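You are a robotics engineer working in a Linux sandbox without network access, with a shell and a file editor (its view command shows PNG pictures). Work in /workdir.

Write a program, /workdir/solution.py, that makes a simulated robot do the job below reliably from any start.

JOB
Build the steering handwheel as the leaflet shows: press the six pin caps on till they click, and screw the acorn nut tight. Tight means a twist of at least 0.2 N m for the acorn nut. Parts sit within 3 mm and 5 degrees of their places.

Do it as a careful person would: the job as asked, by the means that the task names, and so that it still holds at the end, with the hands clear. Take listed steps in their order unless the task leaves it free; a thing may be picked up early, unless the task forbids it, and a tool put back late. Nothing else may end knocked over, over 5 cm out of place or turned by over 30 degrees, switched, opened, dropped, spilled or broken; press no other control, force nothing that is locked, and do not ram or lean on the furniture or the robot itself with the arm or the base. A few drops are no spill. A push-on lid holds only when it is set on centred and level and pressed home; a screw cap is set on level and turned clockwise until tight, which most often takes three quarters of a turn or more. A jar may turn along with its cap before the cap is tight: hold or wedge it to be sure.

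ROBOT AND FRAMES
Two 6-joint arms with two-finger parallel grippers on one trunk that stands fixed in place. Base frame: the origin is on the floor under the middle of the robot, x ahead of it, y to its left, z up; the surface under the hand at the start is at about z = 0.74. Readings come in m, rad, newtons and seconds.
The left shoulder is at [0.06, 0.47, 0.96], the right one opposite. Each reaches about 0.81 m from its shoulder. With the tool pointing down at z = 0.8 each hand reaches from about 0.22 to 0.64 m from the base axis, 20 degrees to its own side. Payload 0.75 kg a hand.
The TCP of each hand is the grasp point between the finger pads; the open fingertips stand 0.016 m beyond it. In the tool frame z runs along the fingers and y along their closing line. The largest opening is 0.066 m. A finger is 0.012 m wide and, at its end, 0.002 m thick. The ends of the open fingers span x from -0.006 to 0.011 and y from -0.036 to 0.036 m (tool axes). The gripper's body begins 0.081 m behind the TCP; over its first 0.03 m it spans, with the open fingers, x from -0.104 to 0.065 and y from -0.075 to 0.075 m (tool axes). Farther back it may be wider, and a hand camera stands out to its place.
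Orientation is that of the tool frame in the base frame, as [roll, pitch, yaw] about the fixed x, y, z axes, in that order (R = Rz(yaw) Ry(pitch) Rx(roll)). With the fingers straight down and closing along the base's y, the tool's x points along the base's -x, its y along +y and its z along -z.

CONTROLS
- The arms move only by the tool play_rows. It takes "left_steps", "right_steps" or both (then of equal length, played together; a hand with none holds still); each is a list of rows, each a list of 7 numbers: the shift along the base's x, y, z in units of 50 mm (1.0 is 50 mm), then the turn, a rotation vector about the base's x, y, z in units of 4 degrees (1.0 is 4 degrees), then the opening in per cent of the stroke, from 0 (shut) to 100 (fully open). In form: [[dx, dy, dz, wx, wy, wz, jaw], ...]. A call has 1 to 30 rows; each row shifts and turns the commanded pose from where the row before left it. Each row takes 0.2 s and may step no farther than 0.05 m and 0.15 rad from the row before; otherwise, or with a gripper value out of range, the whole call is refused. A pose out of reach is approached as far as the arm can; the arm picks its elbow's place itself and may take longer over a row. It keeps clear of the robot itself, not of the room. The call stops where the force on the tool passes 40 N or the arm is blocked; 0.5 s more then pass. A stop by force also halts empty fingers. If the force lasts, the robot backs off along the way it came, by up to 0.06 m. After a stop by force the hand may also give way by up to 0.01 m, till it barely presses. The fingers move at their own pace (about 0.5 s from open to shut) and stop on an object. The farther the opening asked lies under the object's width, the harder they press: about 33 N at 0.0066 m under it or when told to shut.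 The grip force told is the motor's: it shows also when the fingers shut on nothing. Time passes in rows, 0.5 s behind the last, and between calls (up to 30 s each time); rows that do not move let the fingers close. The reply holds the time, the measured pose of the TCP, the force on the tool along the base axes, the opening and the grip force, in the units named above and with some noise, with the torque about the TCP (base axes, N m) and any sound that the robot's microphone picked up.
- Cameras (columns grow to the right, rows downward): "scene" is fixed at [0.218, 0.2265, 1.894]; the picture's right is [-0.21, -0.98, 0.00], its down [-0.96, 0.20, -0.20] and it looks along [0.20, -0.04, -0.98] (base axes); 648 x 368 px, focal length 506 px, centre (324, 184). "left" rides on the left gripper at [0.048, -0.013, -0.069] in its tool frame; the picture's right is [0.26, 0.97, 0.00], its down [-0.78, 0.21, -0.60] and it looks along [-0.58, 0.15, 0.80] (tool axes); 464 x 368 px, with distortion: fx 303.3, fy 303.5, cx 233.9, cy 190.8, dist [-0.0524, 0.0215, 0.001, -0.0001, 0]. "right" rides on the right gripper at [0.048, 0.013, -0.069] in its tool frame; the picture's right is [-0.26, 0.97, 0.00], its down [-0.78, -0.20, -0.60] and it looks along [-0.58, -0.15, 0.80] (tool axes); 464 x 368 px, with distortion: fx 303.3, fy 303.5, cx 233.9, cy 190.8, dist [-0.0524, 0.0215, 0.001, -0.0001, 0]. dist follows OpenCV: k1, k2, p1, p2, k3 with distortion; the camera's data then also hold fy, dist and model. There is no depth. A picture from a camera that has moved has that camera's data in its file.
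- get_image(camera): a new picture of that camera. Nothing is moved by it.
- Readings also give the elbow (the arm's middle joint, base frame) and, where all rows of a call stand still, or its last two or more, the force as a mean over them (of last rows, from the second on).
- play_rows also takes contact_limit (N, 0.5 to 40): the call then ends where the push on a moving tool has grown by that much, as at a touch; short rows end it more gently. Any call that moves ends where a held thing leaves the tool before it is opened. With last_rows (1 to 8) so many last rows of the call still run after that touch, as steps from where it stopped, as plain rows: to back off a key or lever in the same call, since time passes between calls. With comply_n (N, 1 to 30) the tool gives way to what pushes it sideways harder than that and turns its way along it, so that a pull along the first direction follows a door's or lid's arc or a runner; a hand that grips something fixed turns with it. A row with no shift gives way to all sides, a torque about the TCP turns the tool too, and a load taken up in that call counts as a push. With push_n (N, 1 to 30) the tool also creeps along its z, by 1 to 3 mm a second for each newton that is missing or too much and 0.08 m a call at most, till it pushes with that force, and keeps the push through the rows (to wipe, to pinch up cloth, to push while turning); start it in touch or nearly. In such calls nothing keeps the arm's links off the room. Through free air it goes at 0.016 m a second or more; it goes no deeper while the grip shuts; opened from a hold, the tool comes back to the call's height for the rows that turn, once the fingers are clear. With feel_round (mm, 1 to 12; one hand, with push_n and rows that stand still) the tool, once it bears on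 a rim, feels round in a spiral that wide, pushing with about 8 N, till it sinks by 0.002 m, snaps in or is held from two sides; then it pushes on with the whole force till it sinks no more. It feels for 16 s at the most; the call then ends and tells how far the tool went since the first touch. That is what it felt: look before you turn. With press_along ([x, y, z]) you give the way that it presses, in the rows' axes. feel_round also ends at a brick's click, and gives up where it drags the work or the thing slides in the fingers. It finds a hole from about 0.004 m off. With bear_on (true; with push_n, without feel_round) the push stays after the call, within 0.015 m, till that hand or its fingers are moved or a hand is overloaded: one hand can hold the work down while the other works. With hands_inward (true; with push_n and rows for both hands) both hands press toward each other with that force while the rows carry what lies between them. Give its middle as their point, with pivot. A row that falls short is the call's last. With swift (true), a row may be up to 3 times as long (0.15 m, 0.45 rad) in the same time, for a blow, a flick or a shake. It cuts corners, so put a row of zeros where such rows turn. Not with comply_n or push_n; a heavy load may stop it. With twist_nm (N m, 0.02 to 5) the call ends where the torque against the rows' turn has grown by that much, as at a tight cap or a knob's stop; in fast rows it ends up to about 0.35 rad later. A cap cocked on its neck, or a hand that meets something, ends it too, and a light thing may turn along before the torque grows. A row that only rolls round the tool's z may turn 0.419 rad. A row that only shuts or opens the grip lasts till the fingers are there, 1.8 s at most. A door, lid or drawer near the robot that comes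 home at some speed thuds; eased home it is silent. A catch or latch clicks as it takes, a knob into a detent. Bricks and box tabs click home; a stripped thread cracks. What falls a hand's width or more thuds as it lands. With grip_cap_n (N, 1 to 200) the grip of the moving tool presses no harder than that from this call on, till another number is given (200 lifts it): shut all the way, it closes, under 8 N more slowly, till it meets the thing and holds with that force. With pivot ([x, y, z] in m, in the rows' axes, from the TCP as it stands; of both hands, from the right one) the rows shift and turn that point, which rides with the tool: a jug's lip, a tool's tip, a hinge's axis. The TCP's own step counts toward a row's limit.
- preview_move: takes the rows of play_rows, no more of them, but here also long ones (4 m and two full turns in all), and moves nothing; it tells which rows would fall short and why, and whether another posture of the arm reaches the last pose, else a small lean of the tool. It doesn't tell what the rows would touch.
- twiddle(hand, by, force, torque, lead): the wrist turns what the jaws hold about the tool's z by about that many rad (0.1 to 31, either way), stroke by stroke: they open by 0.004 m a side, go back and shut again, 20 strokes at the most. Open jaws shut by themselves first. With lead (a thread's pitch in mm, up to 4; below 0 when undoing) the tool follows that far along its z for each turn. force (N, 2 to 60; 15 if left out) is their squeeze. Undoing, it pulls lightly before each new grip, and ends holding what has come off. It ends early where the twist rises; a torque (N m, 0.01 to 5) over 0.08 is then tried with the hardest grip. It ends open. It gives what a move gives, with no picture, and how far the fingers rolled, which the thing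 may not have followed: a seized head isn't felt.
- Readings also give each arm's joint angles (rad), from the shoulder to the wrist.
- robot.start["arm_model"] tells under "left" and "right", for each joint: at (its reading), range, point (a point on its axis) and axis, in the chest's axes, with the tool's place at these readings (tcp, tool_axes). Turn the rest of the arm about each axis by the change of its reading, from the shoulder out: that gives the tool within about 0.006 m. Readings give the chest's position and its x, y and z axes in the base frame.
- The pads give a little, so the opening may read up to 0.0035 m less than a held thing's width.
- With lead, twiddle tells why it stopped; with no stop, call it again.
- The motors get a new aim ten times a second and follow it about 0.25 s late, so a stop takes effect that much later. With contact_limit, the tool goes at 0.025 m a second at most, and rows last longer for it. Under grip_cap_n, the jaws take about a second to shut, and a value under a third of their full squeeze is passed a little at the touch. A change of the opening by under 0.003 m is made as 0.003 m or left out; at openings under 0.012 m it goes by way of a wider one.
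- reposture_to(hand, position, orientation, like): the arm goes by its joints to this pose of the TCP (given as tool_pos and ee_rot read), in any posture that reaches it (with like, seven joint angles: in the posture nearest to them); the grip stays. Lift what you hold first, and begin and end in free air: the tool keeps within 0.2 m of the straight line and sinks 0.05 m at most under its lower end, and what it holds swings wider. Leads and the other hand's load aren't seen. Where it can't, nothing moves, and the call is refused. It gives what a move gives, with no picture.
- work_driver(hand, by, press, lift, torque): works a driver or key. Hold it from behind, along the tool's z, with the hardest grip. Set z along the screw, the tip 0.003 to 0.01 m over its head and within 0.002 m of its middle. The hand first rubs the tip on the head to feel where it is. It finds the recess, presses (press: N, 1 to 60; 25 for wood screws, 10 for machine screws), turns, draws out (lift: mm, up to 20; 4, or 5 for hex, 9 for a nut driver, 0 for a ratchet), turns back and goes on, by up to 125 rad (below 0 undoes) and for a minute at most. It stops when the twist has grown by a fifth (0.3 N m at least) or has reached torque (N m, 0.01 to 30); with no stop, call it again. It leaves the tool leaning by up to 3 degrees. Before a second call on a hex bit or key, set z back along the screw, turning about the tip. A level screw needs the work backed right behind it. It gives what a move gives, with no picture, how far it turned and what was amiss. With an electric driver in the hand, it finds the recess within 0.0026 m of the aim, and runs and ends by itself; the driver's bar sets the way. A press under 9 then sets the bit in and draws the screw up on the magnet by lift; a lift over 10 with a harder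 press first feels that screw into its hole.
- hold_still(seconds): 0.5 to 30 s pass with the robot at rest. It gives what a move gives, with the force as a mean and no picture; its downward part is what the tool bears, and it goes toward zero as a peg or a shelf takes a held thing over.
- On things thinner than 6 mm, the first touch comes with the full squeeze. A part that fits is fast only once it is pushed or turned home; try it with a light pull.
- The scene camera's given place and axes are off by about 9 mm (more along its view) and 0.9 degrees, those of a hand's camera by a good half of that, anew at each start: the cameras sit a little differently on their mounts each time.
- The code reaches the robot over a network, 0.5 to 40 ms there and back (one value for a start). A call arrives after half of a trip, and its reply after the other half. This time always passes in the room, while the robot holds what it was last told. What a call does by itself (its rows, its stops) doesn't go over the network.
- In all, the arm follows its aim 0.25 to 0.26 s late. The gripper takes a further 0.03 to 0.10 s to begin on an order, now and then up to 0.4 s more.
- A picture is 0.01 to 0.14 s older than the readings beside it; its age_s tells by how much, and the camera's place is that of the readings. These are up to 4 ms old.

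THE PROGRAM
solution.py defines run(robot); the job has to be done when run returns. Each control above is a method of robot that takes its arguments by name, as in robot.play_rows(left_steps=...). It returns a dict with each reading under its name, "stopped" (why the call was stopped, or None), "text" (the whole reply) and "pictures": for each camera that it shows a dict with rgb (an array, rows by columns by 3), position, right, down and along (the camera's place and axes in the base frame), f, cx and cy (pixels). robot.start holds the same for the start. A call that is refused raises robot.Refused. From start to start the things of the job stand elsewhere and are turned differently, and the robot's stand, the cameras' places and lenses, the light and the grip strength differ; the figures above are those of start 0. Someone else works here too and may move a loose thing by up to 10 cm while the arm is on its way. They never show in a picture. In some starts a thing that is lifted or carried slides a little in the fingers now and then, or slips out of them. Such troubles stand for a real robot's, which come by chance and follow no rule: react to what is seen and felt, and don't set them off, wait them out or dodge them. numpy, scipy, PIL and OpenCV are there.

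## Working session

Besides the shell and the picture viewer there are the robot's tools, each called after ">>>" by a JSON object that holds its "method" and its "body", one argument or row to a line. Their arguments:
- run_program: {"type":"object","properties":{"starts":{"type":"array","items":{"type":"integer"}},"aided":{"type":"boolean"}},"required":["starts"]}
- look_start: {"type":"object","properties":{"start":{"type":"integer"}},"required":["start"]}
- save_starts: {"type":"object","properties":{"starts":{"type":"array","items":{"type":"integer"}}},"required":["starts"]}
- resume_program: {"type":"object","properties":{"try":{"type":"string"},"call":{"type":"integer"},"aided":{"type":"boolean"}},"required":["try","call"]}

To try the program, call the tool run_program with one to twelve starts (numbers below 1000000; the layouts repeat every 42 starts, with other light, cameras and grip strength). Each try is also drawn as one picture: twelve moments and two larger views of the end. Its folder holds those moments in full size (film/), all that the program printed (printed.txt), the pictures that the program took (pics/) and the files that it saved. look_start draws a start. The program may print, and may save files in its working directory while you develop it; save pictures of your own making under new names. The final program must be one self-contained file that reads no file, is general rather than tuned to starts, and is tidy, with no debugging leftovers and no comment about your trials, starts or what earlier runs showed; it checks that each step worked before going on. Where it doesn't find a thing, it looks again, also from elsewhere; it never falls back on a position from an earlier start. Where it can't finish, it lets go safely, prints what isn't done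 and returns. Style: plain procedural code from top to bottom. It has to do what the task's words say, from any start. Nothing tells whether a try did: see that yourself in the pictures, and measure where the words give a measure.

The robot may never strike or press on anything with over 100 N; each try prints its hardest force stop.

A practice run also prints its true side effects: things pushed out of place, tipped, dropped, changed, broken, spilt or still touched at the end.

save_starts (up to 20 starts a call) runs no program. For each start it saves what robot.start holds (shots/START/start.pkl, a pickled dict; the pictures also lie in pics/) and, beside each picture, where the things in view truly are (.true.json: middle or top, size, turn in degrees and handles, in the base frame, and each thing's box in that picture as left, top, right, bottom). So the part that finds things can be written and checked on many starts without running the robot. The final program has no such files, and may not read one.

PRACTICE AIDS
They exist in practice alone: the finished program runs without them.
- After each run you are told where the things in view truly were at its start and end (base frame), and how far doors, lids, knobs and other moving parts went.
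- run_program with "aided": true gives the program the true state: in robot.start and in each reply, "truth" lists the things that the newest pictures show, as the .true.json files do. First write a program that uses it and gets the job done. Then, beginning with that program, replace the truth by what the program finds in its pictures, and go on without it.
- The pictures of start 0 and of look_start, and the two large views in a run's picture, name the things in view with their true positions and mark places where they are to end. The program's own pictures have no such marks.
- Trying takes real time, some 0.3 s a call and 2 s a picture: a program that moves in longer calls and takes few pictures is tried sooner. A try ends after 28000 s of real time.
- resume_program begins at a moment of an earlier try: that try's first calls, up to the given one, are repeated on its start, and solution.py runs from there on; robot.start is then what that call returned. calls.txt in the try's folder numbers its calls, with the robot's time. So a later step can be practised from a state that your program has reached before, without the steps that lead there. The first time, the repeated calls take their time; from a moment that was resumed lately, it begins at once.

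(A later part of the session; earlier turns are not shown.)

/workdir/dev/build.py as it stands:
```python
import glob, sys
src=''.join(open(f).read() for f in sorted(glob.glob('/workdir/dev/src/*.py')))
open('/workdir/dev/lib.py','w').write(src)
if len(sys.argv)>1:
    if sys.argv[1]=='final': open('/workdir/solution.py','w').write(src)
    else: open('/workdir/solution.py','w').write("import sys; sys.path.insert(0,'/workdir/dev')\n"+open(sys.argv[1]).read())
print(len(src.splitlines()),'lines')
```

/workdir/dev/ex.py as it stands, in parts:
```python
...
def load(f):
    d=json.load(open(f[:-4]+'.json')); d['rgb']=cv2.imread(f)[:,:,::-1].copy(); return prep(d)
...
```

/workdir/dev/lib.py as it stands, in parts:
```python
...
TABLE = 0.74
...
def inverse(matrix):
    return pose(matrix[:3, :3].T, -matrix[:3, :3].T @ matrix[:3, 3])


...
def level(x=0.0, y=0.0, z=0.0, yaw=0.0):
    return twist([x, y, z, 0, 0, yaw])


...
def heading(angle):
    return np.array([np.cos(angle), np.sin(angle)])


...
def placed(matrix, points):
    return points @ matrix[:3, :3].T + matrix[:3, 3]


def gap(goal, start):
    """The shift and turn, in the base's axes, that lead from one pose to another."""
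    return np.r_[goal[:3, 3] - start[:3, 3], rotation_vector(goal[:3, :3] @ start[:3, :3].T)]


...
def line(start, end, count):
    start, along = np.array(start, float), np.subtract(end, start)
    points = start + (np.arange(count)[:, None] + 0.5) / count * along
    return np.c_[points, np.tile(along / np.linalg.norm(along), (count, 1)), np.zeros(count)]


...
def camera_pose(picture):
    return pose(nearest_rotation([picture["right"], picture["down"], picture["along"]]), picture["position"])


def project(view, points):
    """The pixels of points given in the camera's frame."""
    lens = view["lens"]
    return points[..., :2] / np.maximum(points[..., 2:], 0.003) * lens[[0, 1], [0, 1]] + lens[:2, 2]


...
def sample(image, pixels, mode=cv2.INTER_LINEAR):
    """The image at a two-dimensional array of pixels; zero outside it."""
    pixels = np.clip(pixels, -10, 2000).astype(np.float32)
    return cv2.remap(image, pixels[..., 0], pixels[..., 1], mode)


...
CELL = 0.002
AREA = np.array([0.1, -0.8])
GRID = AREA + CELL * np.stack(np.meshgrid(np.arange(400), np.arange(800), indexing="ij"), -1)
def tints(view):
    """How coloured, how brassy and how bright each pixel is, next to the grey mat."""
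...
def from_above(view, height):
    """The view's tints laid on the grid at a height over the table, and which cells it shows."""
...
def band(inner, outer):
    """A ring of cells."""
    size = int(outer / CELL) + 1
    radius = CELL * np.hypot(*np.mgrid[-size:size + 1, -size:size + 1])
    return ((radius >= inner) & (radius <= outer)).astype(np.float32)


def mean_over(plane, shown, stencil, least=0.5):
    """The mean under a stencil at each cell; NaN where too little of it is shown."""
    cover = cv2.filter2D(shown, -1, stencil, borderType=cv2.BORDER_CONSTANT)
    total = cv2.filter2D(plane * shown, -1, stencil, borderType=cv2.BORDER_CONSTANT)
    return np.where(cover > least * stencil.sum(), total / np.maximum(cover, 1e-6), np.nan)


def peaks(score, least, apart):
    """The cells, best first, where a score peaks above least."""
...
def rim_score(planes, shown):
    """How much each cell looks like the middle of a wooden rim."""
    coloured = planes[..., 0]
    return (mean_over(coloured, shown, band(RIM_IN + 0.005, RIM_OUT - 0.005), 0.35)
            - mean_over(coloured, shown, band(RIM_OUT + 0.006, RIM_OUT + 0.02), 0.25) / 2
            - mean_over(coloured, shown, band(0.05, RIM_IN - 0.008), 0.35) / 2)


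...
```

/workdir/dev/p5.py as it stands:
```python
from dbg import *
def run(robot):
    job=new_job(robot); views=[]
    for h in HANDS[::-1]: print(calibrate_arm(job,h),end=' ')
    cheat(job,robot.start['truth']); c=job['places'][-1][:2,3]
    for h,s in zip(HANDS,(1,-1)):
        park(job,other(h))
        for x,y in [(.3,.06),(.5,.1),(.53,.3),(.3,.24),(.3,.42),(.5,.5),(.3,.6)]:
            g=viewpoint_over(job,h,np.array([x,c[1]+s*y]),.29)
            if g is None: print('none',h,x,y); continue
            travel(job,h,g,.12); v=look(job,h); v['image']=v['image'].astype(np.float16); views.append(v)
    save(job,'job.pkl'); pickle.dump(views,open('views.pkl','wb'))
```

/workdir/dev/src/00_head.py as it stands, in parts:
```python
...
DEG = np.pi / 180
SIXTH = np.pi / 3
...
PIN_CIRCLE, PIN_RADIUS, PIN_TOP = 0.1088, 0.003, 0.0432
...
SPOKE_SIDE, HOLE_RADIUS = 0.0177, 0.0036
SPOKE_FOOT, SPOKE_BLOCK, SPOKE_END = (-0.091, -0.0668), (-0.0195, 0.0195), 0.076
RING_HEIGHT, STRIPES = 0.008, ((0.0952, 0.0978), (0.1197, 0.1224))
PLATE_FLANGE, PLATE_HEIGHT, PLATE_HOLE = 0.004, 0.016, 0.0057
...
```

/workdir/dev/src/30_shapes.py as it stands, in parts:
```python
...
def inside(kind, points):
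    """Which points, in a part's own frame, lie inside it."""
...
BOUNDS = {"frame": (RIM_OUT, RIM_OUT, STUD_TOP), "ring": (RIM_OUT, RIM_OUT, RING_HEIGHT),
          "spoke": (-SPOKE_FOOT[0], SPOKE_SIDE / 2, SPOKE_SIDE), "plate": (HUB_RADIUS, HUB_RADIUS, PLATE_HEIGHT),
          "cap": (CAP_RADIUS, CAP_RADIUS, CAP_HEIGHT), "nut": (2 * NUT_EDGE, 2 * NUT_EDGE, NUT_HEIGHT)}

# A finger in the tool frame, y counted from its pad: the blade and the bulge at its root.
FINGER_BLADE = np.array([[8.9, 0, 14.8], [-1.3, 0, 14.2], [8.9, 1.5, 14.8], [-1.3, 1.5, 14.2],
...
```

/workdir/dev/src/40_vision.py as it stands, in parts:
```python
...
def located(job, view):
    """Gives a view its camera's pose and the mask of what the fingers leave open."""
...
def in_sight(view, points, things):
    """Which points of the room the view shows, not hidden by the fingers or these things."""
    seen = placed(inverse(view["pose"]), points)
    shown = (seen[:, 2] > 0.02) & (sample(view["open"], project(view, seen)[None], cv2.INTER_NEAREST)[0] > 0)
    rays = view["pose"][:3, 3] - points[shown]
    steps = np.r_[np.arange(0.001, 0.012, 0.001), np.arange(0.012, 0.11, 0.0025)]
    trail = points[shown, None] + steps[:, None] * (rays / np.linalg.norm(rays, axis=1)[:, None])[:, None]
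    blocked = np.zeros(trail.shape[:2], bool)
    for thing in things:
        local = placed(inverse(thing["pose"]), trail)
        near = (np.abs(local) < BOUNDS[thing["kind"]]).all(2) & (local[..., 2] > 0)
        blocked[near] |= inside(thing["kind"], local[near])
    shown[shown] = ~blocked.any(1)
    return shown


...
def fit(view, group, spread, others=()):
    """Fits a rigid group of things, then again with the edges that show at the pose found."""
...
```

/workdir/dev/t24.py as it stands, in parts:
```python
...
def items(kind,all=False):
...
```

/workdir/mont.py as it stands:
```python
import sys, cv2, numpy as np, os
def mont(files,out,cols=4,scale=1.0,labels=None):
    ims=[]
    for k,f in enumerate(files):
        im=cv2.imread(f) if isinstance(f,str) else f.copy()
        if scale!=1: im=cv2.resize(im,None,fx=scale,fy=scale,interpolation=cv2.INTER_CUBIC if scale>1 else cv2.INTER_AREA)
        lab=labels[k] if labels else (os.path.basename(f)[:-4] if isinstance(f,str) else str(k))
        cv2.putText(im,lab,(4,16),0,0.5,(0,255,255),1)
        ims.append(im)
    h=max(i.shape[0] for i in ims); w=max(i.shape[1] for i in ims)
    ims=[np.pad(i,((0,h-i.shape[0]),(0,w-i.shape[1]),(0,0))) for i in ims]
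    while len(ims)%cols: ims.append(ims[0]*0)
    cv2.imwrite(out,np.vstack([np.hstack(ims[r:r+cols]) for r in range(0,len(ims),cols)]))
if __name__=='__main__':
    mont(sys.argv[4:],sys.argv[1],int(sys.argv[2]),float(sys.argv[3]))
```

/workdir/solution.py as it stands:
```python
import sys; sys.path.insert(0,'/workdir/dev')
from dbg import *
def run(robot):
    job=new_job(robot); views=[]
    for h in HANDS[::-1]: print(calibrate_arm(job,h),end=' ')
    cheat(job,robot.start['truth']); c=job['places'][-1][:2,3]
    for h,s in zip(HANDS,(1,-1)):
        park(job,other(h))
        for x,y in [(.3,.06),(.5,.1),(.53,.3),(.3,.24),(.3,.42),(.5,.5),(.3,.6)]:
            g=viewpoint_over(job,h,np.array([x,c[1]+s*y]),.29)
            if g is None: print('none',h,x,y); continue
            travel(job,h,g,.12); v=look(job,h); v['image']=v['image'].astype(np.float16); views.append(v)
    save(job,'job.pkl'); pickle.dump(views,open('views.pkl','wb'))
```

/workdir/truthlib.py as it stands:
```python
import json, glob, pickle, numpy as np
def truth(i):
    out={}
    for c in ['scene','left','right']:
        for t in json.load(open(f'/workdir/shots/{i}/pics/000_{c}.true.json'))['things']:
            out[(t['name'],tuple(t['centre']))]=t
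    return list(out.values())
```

View /workdir/runs/013_start16/film.png

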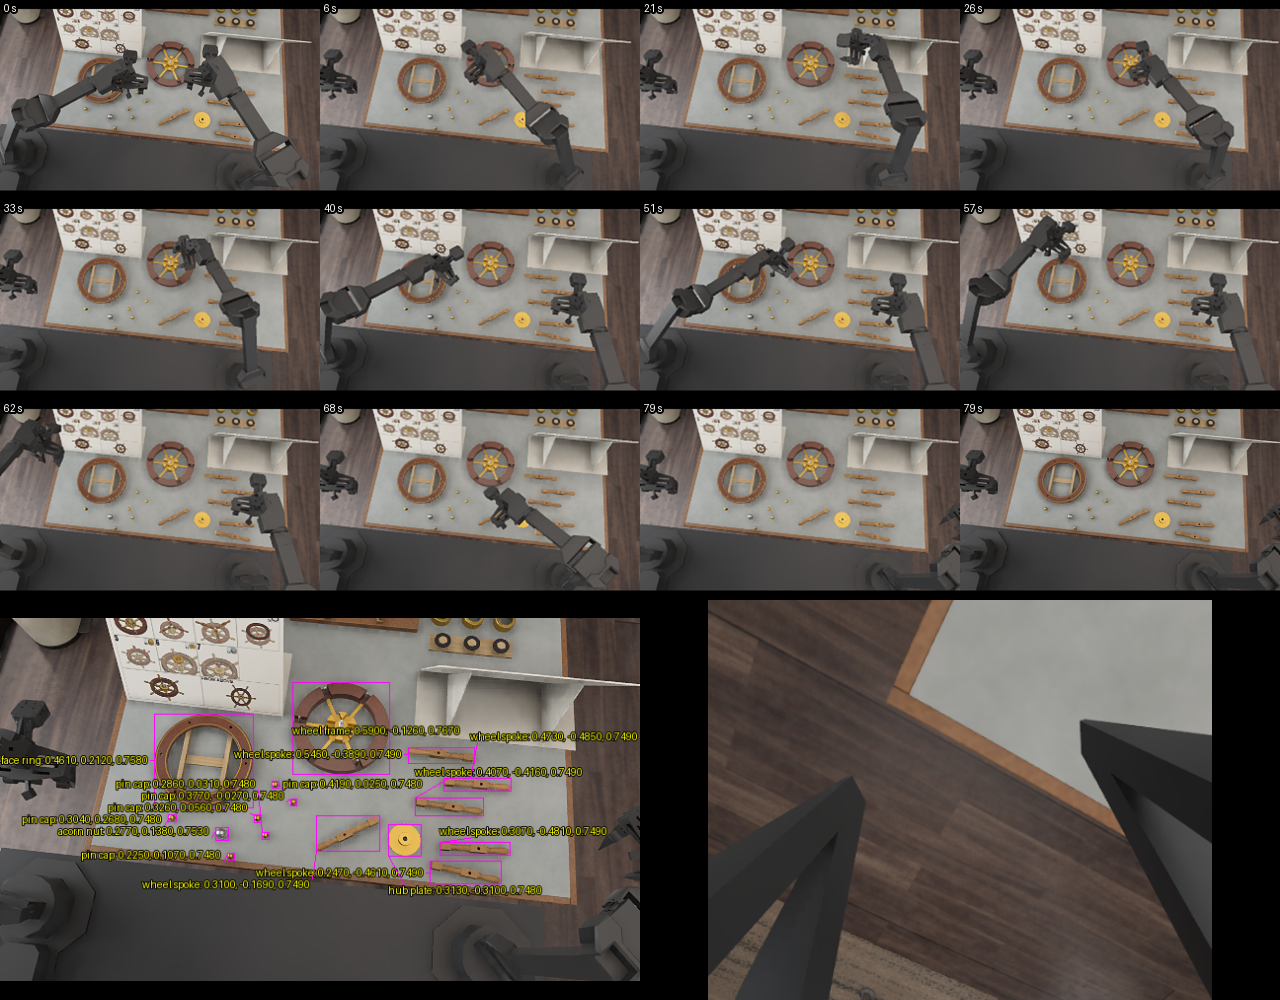

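```bash
cd /workdir/dev; cat >> dbg.py <<'E'
import os, time as _time
class Logged:
    """wraps the robot: log.txt with one line a call, replies kept for replay"""
    def __init__(s,robot): s.r=robot; s.start=robot.start; s.Refused=robot.Refused; s.n=0; s.f=open('log.txt','w'); s.rec=open('rec.pkl','wb'); pickle.dump(robot.start,s.rec); s.truth=robot.start.get('truth')
    def note(s,*a): print('    ',*a,file=s.f,flush=True)
    def __getattr__(s,name):
        def call(**k):
            st=[]; f=sys._getframe(1)
            while f and f.f_code.co_filename.endswith('lib.py') or f and f.f_code.co_name in('run',) : st.append(f.f_code.co_name); f=f.f_back
            st='>'.join(x for x in st[::-1] if x not in('run','play','look','<genexpr>','<listcomp>'))
            r=getattr(s.r,name)(**k); s.n+=1; pickle.dump((name,r),s.rec); s.rec.flush(); s.truth=r.get('truth') or s.truth
            h=k.get('hand') or k.get('camera') or ('left' if 'left_steps' in k else 'right'); line='%d %.0fs %s %s %s'%(s.n,r.get('time',0),name[:4],h[0],st)
            if name!='get_image':
                line+=' p%s F%s w%.1f'%(np.round(np.array(r[h+'_tool_pos'])*1e3).astype(int),np.round(r[h+'_ft_force']).astype(int),r[h+'_width']*1e3)
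                extra=[l for l in r['text'].split('\n') if not l.startswith(('left_','right_','time','chest'))]
                if r['stopped']: line+=' STOP '+str(r['stopped'])[:150]
                if r.get('sound'): line+=' SOUND '+str(r['sound'])
                if name!='play_rows' or 'push_n' in k: line+=' | '+' / '.join(extra)[:400]
            print(line,file=s.f,flush=True); return r
        return call
class Replay:
    class Refused(Exception): pass
    def __init__(s,folder):
        s.f=open(folder+'/rec.pkl','rb'); s.start=pickle.load(s.f); s.n=0; s.truth=s.start.get('truth'); s.hook=None
    def note(s,*a): pass
    def __getattr__(s,name):
        def call(**k):
            n,r=pickle.load(s.f); s.n+=1; s.truth=r.get('truth') or s.truth
            assert n==name,(s.n,n,name)
            if s.hook: s.hook(s.n)
            return r
        return call
E
sed -i 's/    job=new_job(robot); views=\[\]/    robot=Logged(robot); job=new_job(robot); views=[]/' p5.py; python build.py p5.py
```

```text
991 lines
```

>>> {"method": "run_program", "body": {
  "starts": [16],
  "aided": true
}}

```text
start 16: the program ran to its end; ended at 79 s after 72 calls; force stops 0; side effects: nav lights leaflet was pushed out of place; picture: runs/014_start16/film.png
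truly, at the start (base frame, m): wheel frame middle [0.59, -0.126, 0.767], turned 87.0 degrees; wheel spoke middle [0.247, -0.461, 0.749], turned -97.0 degrees; wheel spoke middle [0.307, -0.481, 0.749], turned -88.0 degrees; wheel spoke middle [0.407, -0.416, 0.749], turned -93.0 degrees; wheel spoke middle [0.473, -0.485, 0.749], turned -89.0 degrees; wheel spoke middle [0.31, -0.169, 0.749], turned 123.0 degrees; wheel spoke middle [0.545, -0.389, 0.749], turned 89.0 degrees; face ring middle [0.461, 0.212, 0.758], turned -90.0 degrees; hub plate middle [0.313, -0.31, 0.748], turned -98.0 degrees; pin cap middle [0.326, 0.056, 0.748], turned 153.0 degrees; pin cap middle [0.377, -0.027, 0.748], turned 49.0 degrees; pin cap middle [0.304, 0.268, 0.748], turned -121.0 degrees; pin cap middle [0.286, 0.031, 0.748], turned -123.0 degrees; pin cap middle [0.419, 0.025, 0.748], turned 14.0 degrees; pin cap middle [0.225, 0.107, 0.748], turned 179.0 degrees; acorn nut middle [0.277, 0.138, 0.753], turned 169.0 degrees
truly, at the end (base frame, m): wheel frame middle [0.59, -0.126, 0.767], turned 87.0 degrees; wheel spoke middle [0.247, -0.461, 0.749], turned -97.0 degrees; wheel spoke middle [0.307, -0.481, 0.749], turned -88.0 degrees; wheel spoke middle [0.407, -0.416, 0.749], turned -93.0 degrees; wheel spoke middle [0.473, -0.485, 0.749], turned -89.0 degrees; wheel spoke middle [0.31, -0.169, 0.749], turned 123.0 degrees; wheel spoke middle [0.545, -0.389, 0.749], turned 89.0 degrees; face ring middle [0.461, 0.212, 0.758], turned -90.0 degrees; hub plate middle [0.313, -0.31, 0.748], turned -98.0 degrees; pin cap middle [0.326, 0.056, 0.748], turned 153.0 degrees; pin cap middle [0.377, -0.027, 0.748], turned 49.0 degrees; pin cap middle [0.304, 0.268, 0.748],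 turned -121.0 degrees; pin cap middle [0.286, 0.031, 0.748], turned -123.0 degrees; pin cap middle [0.419, 0.025, 0.748], turned 14.0 degrees; pin cap middle [0.225, 0.107, 0.748], turned 179.0 degrees; acorn nut middle [0.277, 0.138, 0.753], turned 169.0 degrees
True True
```

```bash
cd /workdir/runs/014_start16; grep -B3 -A2 STOP log.txt; python - <<'E'
import pickle
f=open('rec.pkl','rb'); pickle.load(f)
for i in range(2):
    n,r=pickle.load(f)
print(list(r)); print(r['text'][:900])
E
du -sh /workdir/runs; df -h /workdir | tail -1
```

```text
['stopped', 'text', 'time', 'left_tool_pos', 'left_ee_rot', 'left_ft_force', 'left_torque', 'left_width', 'left_gripper_force', 'left_joint angles', 'left_elbow', 'right_tool_pos', 'right_ee_rot', 'right_ft_force', 'right_torque', 'right_width', 'right_gripper_force', 'right_joint angles', 'right_elbow', "right joints allow a turn about the tool's z of", 'chest position', 'chest axes', 'truth', 'pictures']
time: 4.9
left_tool_pos: [0.3023, 0.4228, 1.0046]
left_ee_rot: [-3.124, 0.007, 3.138]
left_ft_force: [2.2, -0.1, 0.8]
left_torque: [-0.01, -0.08, 0.01]
left_width: 0.0659
left_gripper_force: 0.0
left_joint angles: [0.178, -0.358, 0.0, 2.121, 0.017, 1.37, 0.171]
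left_elbow: [0.0117, 0.479, 1.2621]
right_tool_pos: [0.426, -0.0961, 0.9735]
right_ee_rot: [3.131, -0.024, -2.346]
right_ft_force: [-2.2, -2.6, -1.1]
right_torque: [-0.01, 0.0, -0.05]
right_width: 0.0659
right_gripper_force: 0.0
right_joint angles: [0.792, 0.646, 0.0, 0.892, 0.01, 1.627, -0.005]
right_elbow: [0.22, -0.308, 1.1641]
right joints allow a turn about the tool's z of: [2.967, -2.967]
chest position: [0.0, 0.0, 0.9601]
chest axes: [[1.0, 0.0, 0.0], [0.0, 1.0, 0.0], [0.0, 0.0, 1.0]]
612M	/workdir/runs
/dev/vda        252G  2.1G   80G   3% /
```

```bash
cd /workdir/runs/014_start16; sed -n 11,28p log.txt | grep -v get_; python - <<'E'
import pickle,sys,glob
sys.path.insert(0,'/workdir')
f=open('rec.pkl','rb'); s=pickle.load(f); names=set()
while True:
    try: n,r=pickle.load(f)
    except EOFError: break
    names|={t['name'] for t in r.get('truth') or []}
print(names)
from mont import mont
fs=sorted(glob.glob('film/*')); print(fs)
mont(fs[1:5],'/workdir/tmp/a.png',2)
E
```

```text
12 15s play r calibrate_arm>study_frame>travel>move p[ 594 -172  946] F[-5 -3 -2] w65.9
14 18s play r calibrate_arm>study_frame>travel>move p[ 605 -274  918] F[ 2  4 14] w65.9
16 21s play r calibrate_arm>study_frame>travel>move p[ 539 -266  822] F[ 4  1 -1] w65.9
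18 22s play r calibrate_arm>study_frame>travel>move p[ 536 -268  839] F[ 0  1 -2] w65.9
19 24s play r calibrate_arm>study_frame>travel>move p[ 487 -239  861] F[ 3  2 -2] w65.9
21 27s play r calibrate_arm>study_frame>travel>move p[ 472 -189  903] F[-2 -2 -1] w65.9
23 29s play r calibrate_arm>study_frame>travel>move p[ 481 -120  852] F[-1 -3  1] w65.9
25 33s play r calibrate_arm>study_frame>travel>move p[ 567 -150  870] F[0 0 0] w65.9
27 36s play r calibrate_arm>park>travel>move p[ 311 -426 1009] F[2 1 0] w65.9
28 40s play l calibrate_arm>travel>move p[445  41 905] F[-2  2  0] w65.9
{'acorn nut', 'pin cap', 'wheel frame', 'ring rest', 'hub plate', 'face ring', 'wheel spoke', 'leaflet'}
['film/00_0s.png', 'film/01_6s.png', 'film/02_21s.png', 'film/03_27s.png', 'film/04_33s.png', 'film/05_40s.png', 'film/06_51s.png', 'film/07_57s.png', 'film/08_62s.png', 'film/09_67s.png', 'film/10_79s.png', 'film/11_79s.png']
```

View /workdir/tmp/a.png

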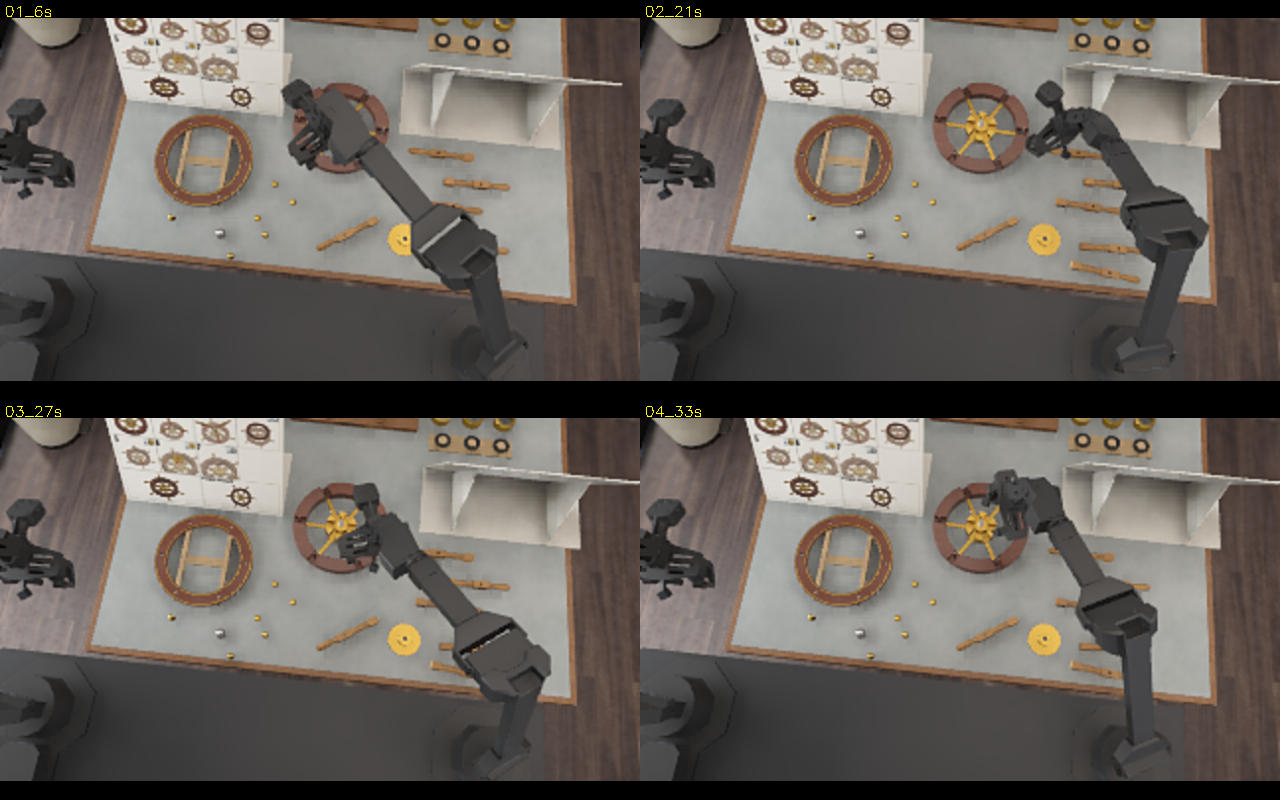

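```bash
cd /workdir/runs/014_start16; python - <<'E'
import pickle,sys,glob,json
f=open('rec.pkl','rb'); s=pickle.load(f); seen=set()
while True:
    try: n,r=pickle.load(f)
    except EOFError: break
    for t in r.get('truth') or []:
        if t['name'] in('leaflet','ring rest'):
            k=str({a:b for a,b in t.items() if a not in('box','in_picture','camera','box_px')})
            if k not in seen: seen.add(k); print(k[:300])
import collections
c=collections.Counter()
for f in glob.glob('/workdir/shots/*/pics/*.true.json'):
    for t in json.load(open(f))['things']: c[t['name']]+=1
print(c)
E
cd /workdir/dev; cat > t28.py <<'E'
from dbg import *
from truthlib import truth as TR
import json
ims=[]
for i in range(42):
    p=pickle.load(open(f'../shots/{i}/start.pkl','rb'))['pictures']['scene']; T=camera_pose(p)
    X,Y=np.meshgrid(np.arange(1.0,.15,-.005),np.arange(.75,-.85,-.005),indexing='ij')
    q=placed(inverse(T),np.dstack([X,Y,0*X+TABLE])); uv=q[...,:2]/q[...,2:]*p['f']+[p['cx'],p['cy']]
    im=sample(p['rgb'],uv)[:,:,::-1].copy()
    cv2.line(im,(0,90),(320,90),(0,255,0))
    ims.append(im)
mont(ims[:40],'../tmp/a.png',5)
E
python t28.py
```

```text
{'name': 'ring rest', 'centre': [0.461, 0.212, 0.747], 'size': [0.122, 0.224, 0.014], 'yaw': -90.0, 'tilt': 0, 'foot_top_z': [0.74, 0.754]}
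{'name': 'leaflet', 'centre': [0.691, -0.49, 0.873], 'size': [0.42, 0.193, 0.265], 'yaw': 90.0, 'tilt': 0, 'foot_top_z': [0.74, 1.005]}
{'name': 'leaflet', 'centre': [0.696, -0.53, 0.873], 'size': [0.42, 0.193, 0.265], 'yaw': 90.0, 'tilt': 0, 'foot_top_z': [0.74, 1.005]}
{'name': 'leaflet', 'centre': [0.7, -0.543, 0.873], 'size': [0.42, 0.193, 0.265], 'yaw': 90.0, 'tilt': 0, 'foot_top_z': [0.74, 1.005]}
Counter({'wheel spoke': 756, 'pin cap': 741, 'wheel frame': 126, 'face ring': 126, 'hub plate': 126, 'acorn nut': 126, 'ring rest': 15})
```

View /workdir/tmp/a.png

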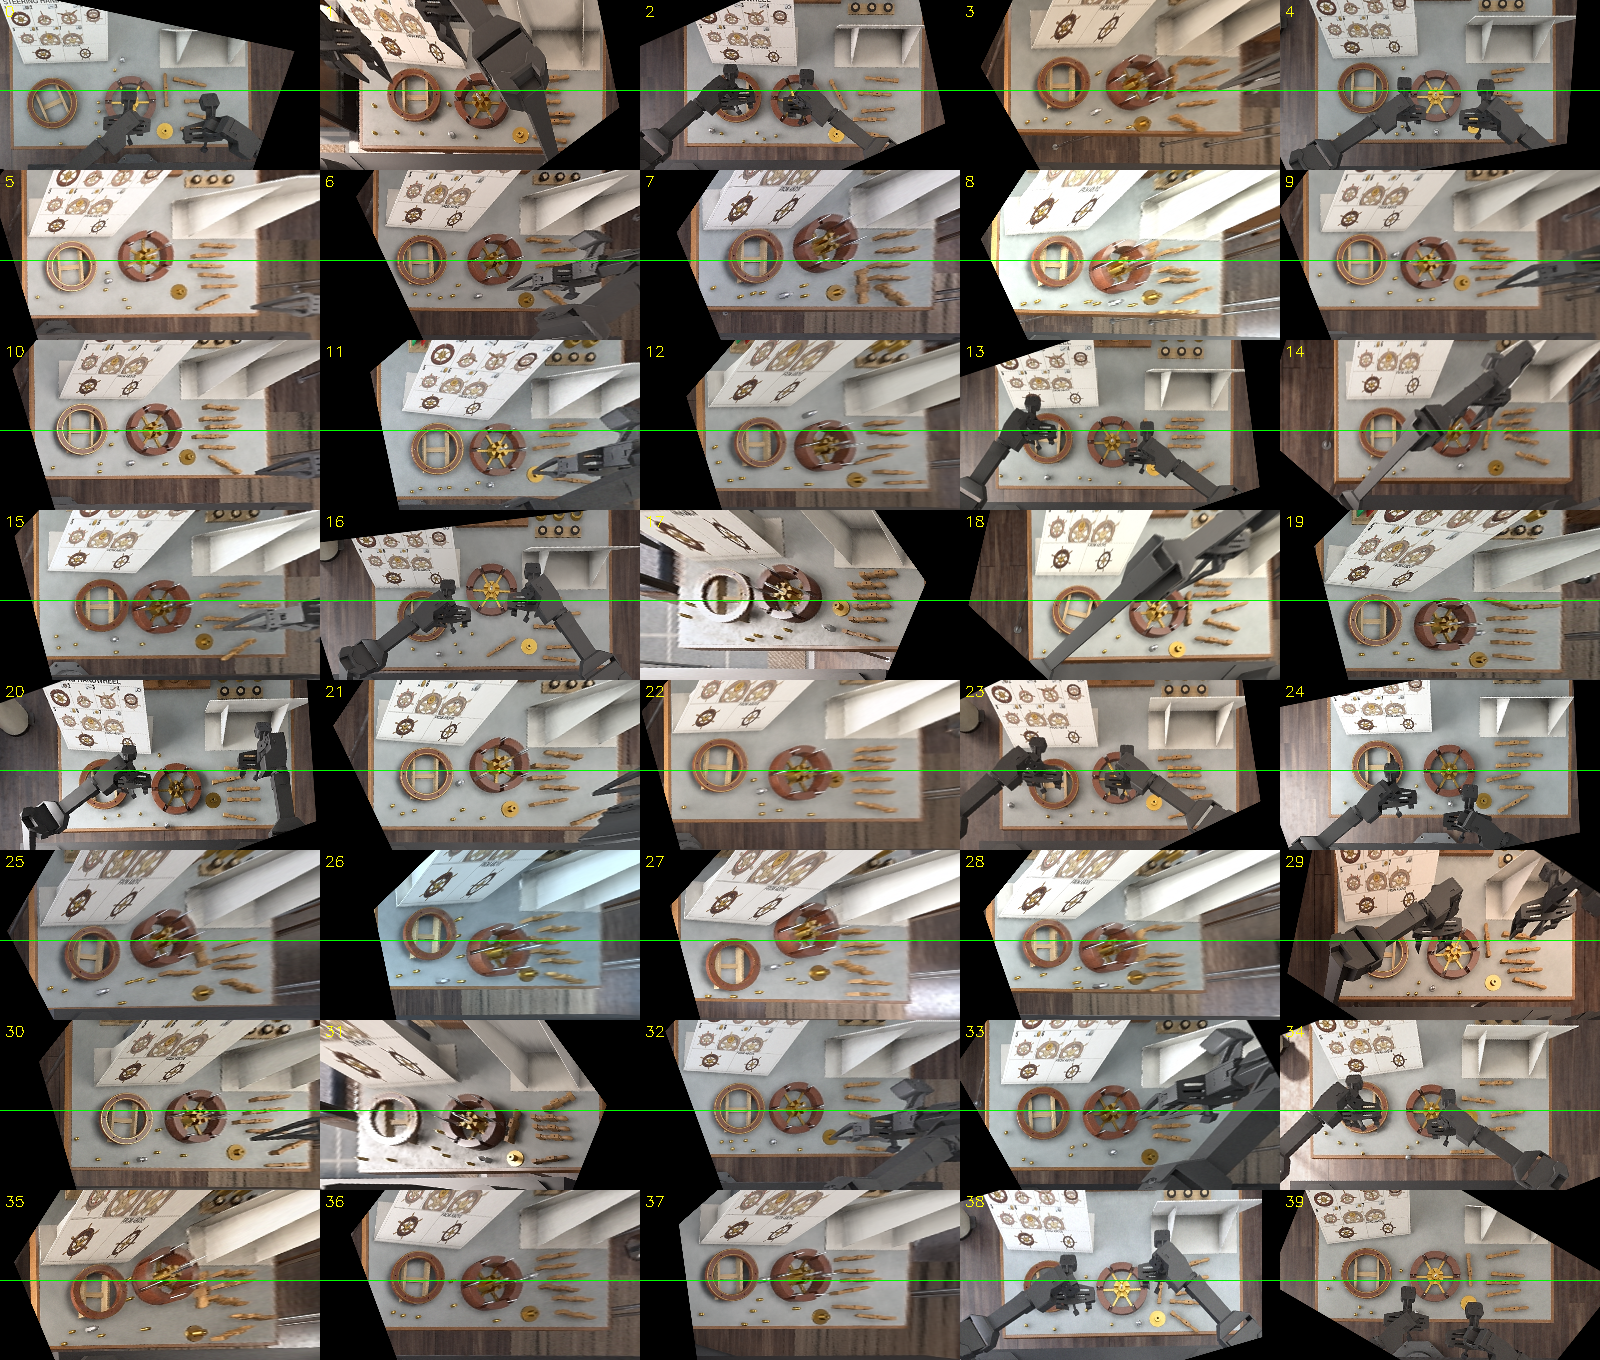

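```bash
cd /workdir/dev
python - <<'E'
p='src/30_shapes.py'; s=open(p).read()
s=s.replace('''# A finger in the tool frame''','''
def within(things, points, shaped=True):
    """Which points of the room lie inside one of these things, or else in the box round one."""
    hit = np.zeros(points.shape[:-1], bool)
    for thing in things:
        local = placed(inverse(thing["pose"]), points)
        near = (np.abs(local) < BOUNDS[thing["kind"]]).all(-1) & (local[..., 2] > 0)
        hit[near] |= inside(thing["kind"], local[near]) if shaped else True
    return hit


def footprint(thing):
    """Discs, as x, y and radius, that cover a thing seen from above."""
    length, radius, height = BOUNDS[thing["kind"]]
    middles = np.array([[0, 0, height / 2]])
    if thing["kind"] == "spoke":
        middles, radius = middles + np.linspace(0.008 - length, SPOKE_END - 0.008, 11)[:, None] * [1, 0, 0], 0.011
    return np.c_[placed(thing["pose"], middles)[:, :2], np.full(len(middles), radius)]


def distance_to(discs, points):
    """How far points lie outside the nearest of these discs."""
    return (np.linalg.norm(points[..., None, :2] - discs[:, :2], axis=-1) - discs[:, 2]).min(-1)


def apart(discs, others):
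    return (distance_to(discs, others) - others[:, 2]).min()


# A finger in the tool frame''')
open(p,'w').write(s)
p='src/40_vision.py'; s=open(p).read()
a=s.index("    blocked = np.zeros(trail.shape[:2], bool)"); b=s.index("    return shown\n")
s=s[:a]+"    shown[shown] = ~within(things, trail).any(1)\n"+s[b:]
open(p,'w').write(s)
E
cat > src/60_survey.py <<'E'


# ---------------------------------------------------------------- finding the parts

COUNTS = {"ring": 1, "plate": 1, "spoke": 6, "cap": 6, "nut": 1}
ROUND = ("cap", "plate")


def bar(turn, along, across):
    """The cells of two strips, on both sides of a line with this direction."""
    offsets = CELL * np.moveaxis(np.mgrid[-52:53, -52:53], 0, -1)
    length, width = np.abs(offsets @ heading(turn)), np.abs(offsets @ heading(turn + np.pi / 2))
    return ((length >= along[0]) & (length <= along[1]) & (width >= across[0]) & (width <= across[1])).astype(np.float32)


def ring_guesses(view):
    planes, shown = from_above(view, REST_HEIGHT + RING_HEIGHT)
    for cell in peaks(rim_score(planes, shown), 0.45, 0.15):
        turns = np.arange(0, 60, 2) * DEG
        around = np.repeat(turns, 6) + np.tile(np.arange(6) * SIXTH, len(turns))
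        cells = ((GRID[cell] + PIN_CIRCLE * heading(around).T - AREA) / CELL)[None, :, ::-1]
        yield level(*GRID[cell], TABLE + REST_HEIGHT, 0.0)


def spoke_guesses(view):
    planes, shown = from_above(view, SPOKE_SIDE / 2)
    turns = np.arange(0, 180, 6) * DEG
    scores = np.nan_to_num([mean_over(planes[..., 0], shown, bar(turn, (0, 0.08), (0, 0.007)), 0.75)
                            - mean_over(planes[..., 0], shown, bar(turn, (0, 0.08), (0.014, 0.02)), 0.4) / 2
                            - mean_over(planes[..., 0], shown, bar(turn, (0.09, 0.1), (0, 0.007)), 0.3) / 2
                            for turn in turns])
    for cell in peaks(scores.max(0), 0.55, 0.028):
        for turn in turns[scores[(slice(None), *cell)].argmax()] + np.array([0, np.pi]):
            yield level(*GRID[cell], TABLE, turn) @ level(-(SPOKE_FOOT[0] + SPOKE_END) / 2)


def blob_guesses(view, kind):
    _, radius, height = BOUNDS[kind]
    planes, shown = from_above(view, PLATE_FLANGE if kind == "plate" else height / 2)
    core, around = band(0, radius - 0.001), band(radius + 0.006, radius + 0.012)
    coloured, brassy, light = np.moveaxis(planes, -1, 0)
    if kind == "nut":
        speckle = np.abs(light - cv2.GaussianBlur(light, (0, 0), 2))
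        score = (mean_over(speckle, shown, core, 0.9) / (mean_over(speckle, shown, around) + 0.015) / 4
                 - 2 * mean_over(coloured, shown, core, 0.9))
    else:
        score = mean_over(coloured + brassy, shown, core, 0.7) / 2 - mean_over(coloured, shown, around) * 0.7
    for cell in peaks(score, 0.3, 2.5 * radius):
        yield level(*GRID[cell], TABLE, 0.0)


def spot_parts(view, kind, known):
    """The parts of a kind that a view shows, other than the known things, each with a merit."""
    guesses = ring_guesses(view) if kind == "ring" else spoke_guesses(view) if kind == "spoke" else blob_guesses(view, kind)
    turn = 0 if kind in ROUND else 3 * DEG if kind == "spoke" else 20 * DEG
    for guess in guesses:
        thing = {"kind": kind, "pose": guess}
        if all(apart(footprint(thing), footprint(old)) > -0.008 for old in known):
            found = fit(view, [thing], (0.004, 0.003, 0.001, 0.2 * DEG, 0.2 * DEG, turn), known)
            yield {"kind": kind, "pose": found["pose"], "share": found["share"], "matched": found["matched"]}
E
sed -i 's/^RING_HEIGHT, STRIPES = 0.008, /RING_HEIGHT, REST_HEIGHT, STRIPES = 0.008, 0.014, /' src/00_head.py; sed -i '/^ROUND = /d' src/70_handling.py; python build.py
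cat > t29.py <<'E'
from dbg import *
import time,collections,glob
from multiprocessing import Pool
def one(d):
    job=pickle.load(open(d+'/job.pkl','rb')); vs=pickle.load(open(d+'/views.pkl','rb')); out=[]; t0=time.time()
    for i,v in enumerate(vs):
        v['image']=v['image'].astype(np.float32); located(job,v)
        for k in COUNTS:
            for r in spot_parts(v,k,[job['frame']]):
                g=min([(np.linalg.norm(gap(r['pose'],t['pose'])[:2])+(k=='spoke')*.02*abs(gap(r['pose'],t['pose'])[5]),j) for j,t in enumerate(job['things']) if t['kind']==k])
                out.append((d[-7:],i,k,r['share'],r['matched'],g[0],g[1],r['pose']))
    return out,time.time()-t0,[(j,t['kind']) for j,t in enumerate(job['things'])]
if __name__=='__main__':
    ds=[d for d in sorted(glob.glob('../runs/013_*')) if not d.endswith('30')]
    R=Pool(2).map(one,ds); pickle.dump(R,open('../tmp/det.pkl','wb'))
    for o,t,th in R:
        print(o[0][0],'%.0fs'%t,len(o))
        for k in COUNTS:
            good=['%d:%.2f/%.0f'%(sum(1 for x in o if x[6]==j and x[5]<.02 and x[3]>.55),max([x[3] for x in o if x[6]==j and x[5]<.02] or [0]),1e3*max([x[5] for x in o if x[6]==j and x[5]<.02 and x[3]>.55] or [0])) for j,kk in th if kk==k]
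            print('  ',k,*good,'| bad',*['%.2f'%s for s in sorted([x[3] for x in o if x[2]==k and x[5]>=.02])[::-1][:5]])
E
OMP_NUM_THREADS=1 python t29.py
```

```text
1074 lines
_start0 68s 311
   ring 4:0.91/2 | bad
   plate 3:0.86/4 | bad
   spoke 2:0.84/5 2:0.88/5 2:0.81/6 2:0.90/4 3:0.90/4 1:0.88/4 | bad 0.65 0.57 0.56 0.53 0.52
   cap 4:0.95/3 3:0.92/2 2:0.95/2 2:0.92/5 4:0.98/4 4:0.93/3 | bad 0.80 0.68 0.67 0.63 0.62
   nut 2:0.73/7 | bad 1.00 0.61 0.53 0.51 0.40
start12 66s 304
   ring 3:0.84/6 | bad
   plate 3:0.88/8 | bad
   spoke 0:0.00/0 2:0.89/10 3:0.87/9 3:0.90/11 2:0.86/11 2:0.80/11 | bad 0.60 0.59 0.56 0.56 0.55
   cap 1:0.75/4 2:0.97/3 2:1.00/5 2:0.88/6 2:0.90/5 4:1.00/7 | bad 0.70 0.66 0.65 0.64 0.63
   nut 3:0.80/9 | bad 0.55 0.53 0.51 0.39 0.38
start16 73s 361
   ring 3:0.87/3 | bad 0.20 0.19
   plate 3:0.86/4 | bad 0.51 0.25
   spoke 2:0.94/2 3:0.91/3 3:0.86/3 2:0.91/1 2:0.94/3 3:0.86/3 | bad 0.70 0.63 0.57 0.56 0.55
   cap 3:1.00/3 4:1.00/3 2:0.88/3 2:1.00/3 5:1.00/3 1:0.76/3 | bad 0.88 0.83 0.68 0.67 0.63
   nut 1:0.68/2 | bad 0.59 0.56 0.56 0.53 0.49
start21 70s 333
   ring 2:0.87/6 | bad
   plate 3:0.88/7 | bad
   spoke 2:0.93/6 2:0.87/6 3:0.92/6 3:0.79/6 3:0.88/6 2:0.88/7 | bad 0.71 0.60 0.59 0.58 0.55
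   cap 2:0.87/6 2:0.95/6 2:0.92/5 3:1.00/6 3:1.00/6 2:0.92/11 | bad 0.77 0.70 0.65 0.63 0.58
   nut 3:0.76/9 | bad 0.58 0.58 0.51 0.38 0.38
start25 73s 322
   ring 2:0.63/7 | bad 0.18
   plate 1:0.83/4 | bad 0.38
   spoke 2:0.91/2 3:0.89/6 1:0.87/2 3:0.85/3 2:0.92/4 3:0.87/5 | bad 0.66 0.65 0.63 0.60 0.59
   cap 3:0.98/8 3:1.00/6 3:1.00/7 3:1.00/6 0:0.00/0 2:0.98/7 | bad 0.76 0.74 0.72 0.70 0.68
   nut 0:0.51/0 | bad 0.52 0.50 0.48 0.48 0.46
_start3 71s 321
   ring 2:0.82/4 | bad
   plate 5:0.91/6 | bad 0.42
   spoke 1:0.94/6 1:0.83/4 1:0.91/6 3:0.91/6 1:0.89/6 1:0.81/6 | bad 0.67 0.65 0.57 0.56 0.56
   cap 3:1.00/4 2:0.98/3 4:1.00/5 4:1.00/5 4:1.00/6 3:0.90/4 | bad 0.73 0.72 0.60 0.60 0.58
   nut 3:0.68/2 | bad 0.47 0.42 0.40 0.38 0.37
_start8 66s 343
   ring 1:0.77/5 | bad 0.08
   plate 3:0.88/7 | bad
   spoke 1:0.92/8 1:0.90/8 2:0.85/9 2:0.92/9 1:0.90/9 3:0.90/9 | bad 0.61 0.59 0.57 0.56 0.54
   cap 3:1.00/6 3:0.98/4 2:1.00/5 3:0.98/5 4:1.00/5 3:0.98/5 | bad 0.58 0.57 0.57 0.57 0.57
   nut 2:0.80/7 | bad 0.45 0.44 0.41 0.39 0.38
```

```bash
cd /workdir/dev; cat > t30.py <<'E'
from dbg import *
import glob
ims=[]
for d in [d for d in sorted(glob.glob('../runs/013_*')) if not d.endswith('30')][:6]:
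    job=pickle.load(open(d+'/job.pkl','rb')); vs=pickle.load(open(d+'/views.pkl','rb')); acc=np.zeros((400,800,3)); n=np.zeros((400,800)); m=n.copy(); wb=[]
    for v in vs:
        v['image']=v['image'].astype(np.float32); located(job,v); pl,sh=from_above(v,0)
        acc+=sample(v['image'],project(v,placed(inverse(v['pose']),np.dstack([GRID,0*n+TABLE]))))*sh[...,None]; n+=sh; m+=sh*((pl[...,0]<.3)&(pl[...,2]>-.7))
        near=min([np.linalg.norm(GRID-t['pose'][:2,3],axis=2) for t in [job['frame']]],key=len)
        L=np.log(v['image']+4); t=tints(v); k=(np.abs(t[...,2])<.05)&(t[...,0]==0)&(v['open']>0); wb.append('%d,%d,%d'%(100*np.median((L[...,0]-L[...,1])[k]),100*np.median((L[...,1]-L[...,2])[k]),np.median(v['image'][...,1][k])))
    print(d[-7:],*wb)
    a=(acc/np.maximum(n,1)[...,None])[:,:,::-1].astype(np.uint8); b=np.dstack([m/np.maximum(n,1)*255,m/np.maximum(n,1)*255,np.minimum(n,4)*60]).astype(np.uint8)
    ims+=[cv2.resize(x[:330][::-1,::-1],None,fx=.52,fy=.52,interpolation=cv2.INTER_AREA) for x in(a,b)]
mont(ims,'../tmp/a.png',4)
E
python t30.py
```

```text
_start0 2,5,145 1,5,151 1,5,147 1,5,140 1,4,166 0,4,152 9,5,131 1,2,166 1,3,153 1,2,157 1,3,159 1,3,157 1,2,156 1,3,148
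start12 0,1,160 0,1,168 0,1,169 0,1,176 0,1,171 -1,1,182 -1,1,183 -4,-1,144 -5,-1,153 -5,-1,160 -4,-1,161 -5,-2,157 -5,-2,160 -4,-1,146
start16 4,5,137 3,5,141 2,4,143 3,5,155 2,4,138 2,4,150 2,5,162 -13,-2,152 -13,-2,153 -12,-2,147 -12,-2,151 -13,-2,143 -12,-2,149 -13,-3,143
start21 1,4,169 1,4,156 1,3,165 1,3,167 0,3,181 0,2,175 0,3,173 0,4,175 0,4,177 0,4,185 0,4,171 0,4,181 0,4,176 12,12,96
start25 -1,2,160 -1,2,153 -1,2,155 -1,1,155 -2,1,168 -2,1,149 -2,1,159 -4,1,159 -3,2,126 -3,2,133 -4,2,134 -4,1,148 -4,1,138 -4,1,144
_start3 4,10,171 4,10,158 4,9,167 4,9,160 3,9,183 3,9,154 3,9,160 4,10,163 5,10,154 4,10,171 5,11,140 4,10,162 4,10,165 21,17,80
```

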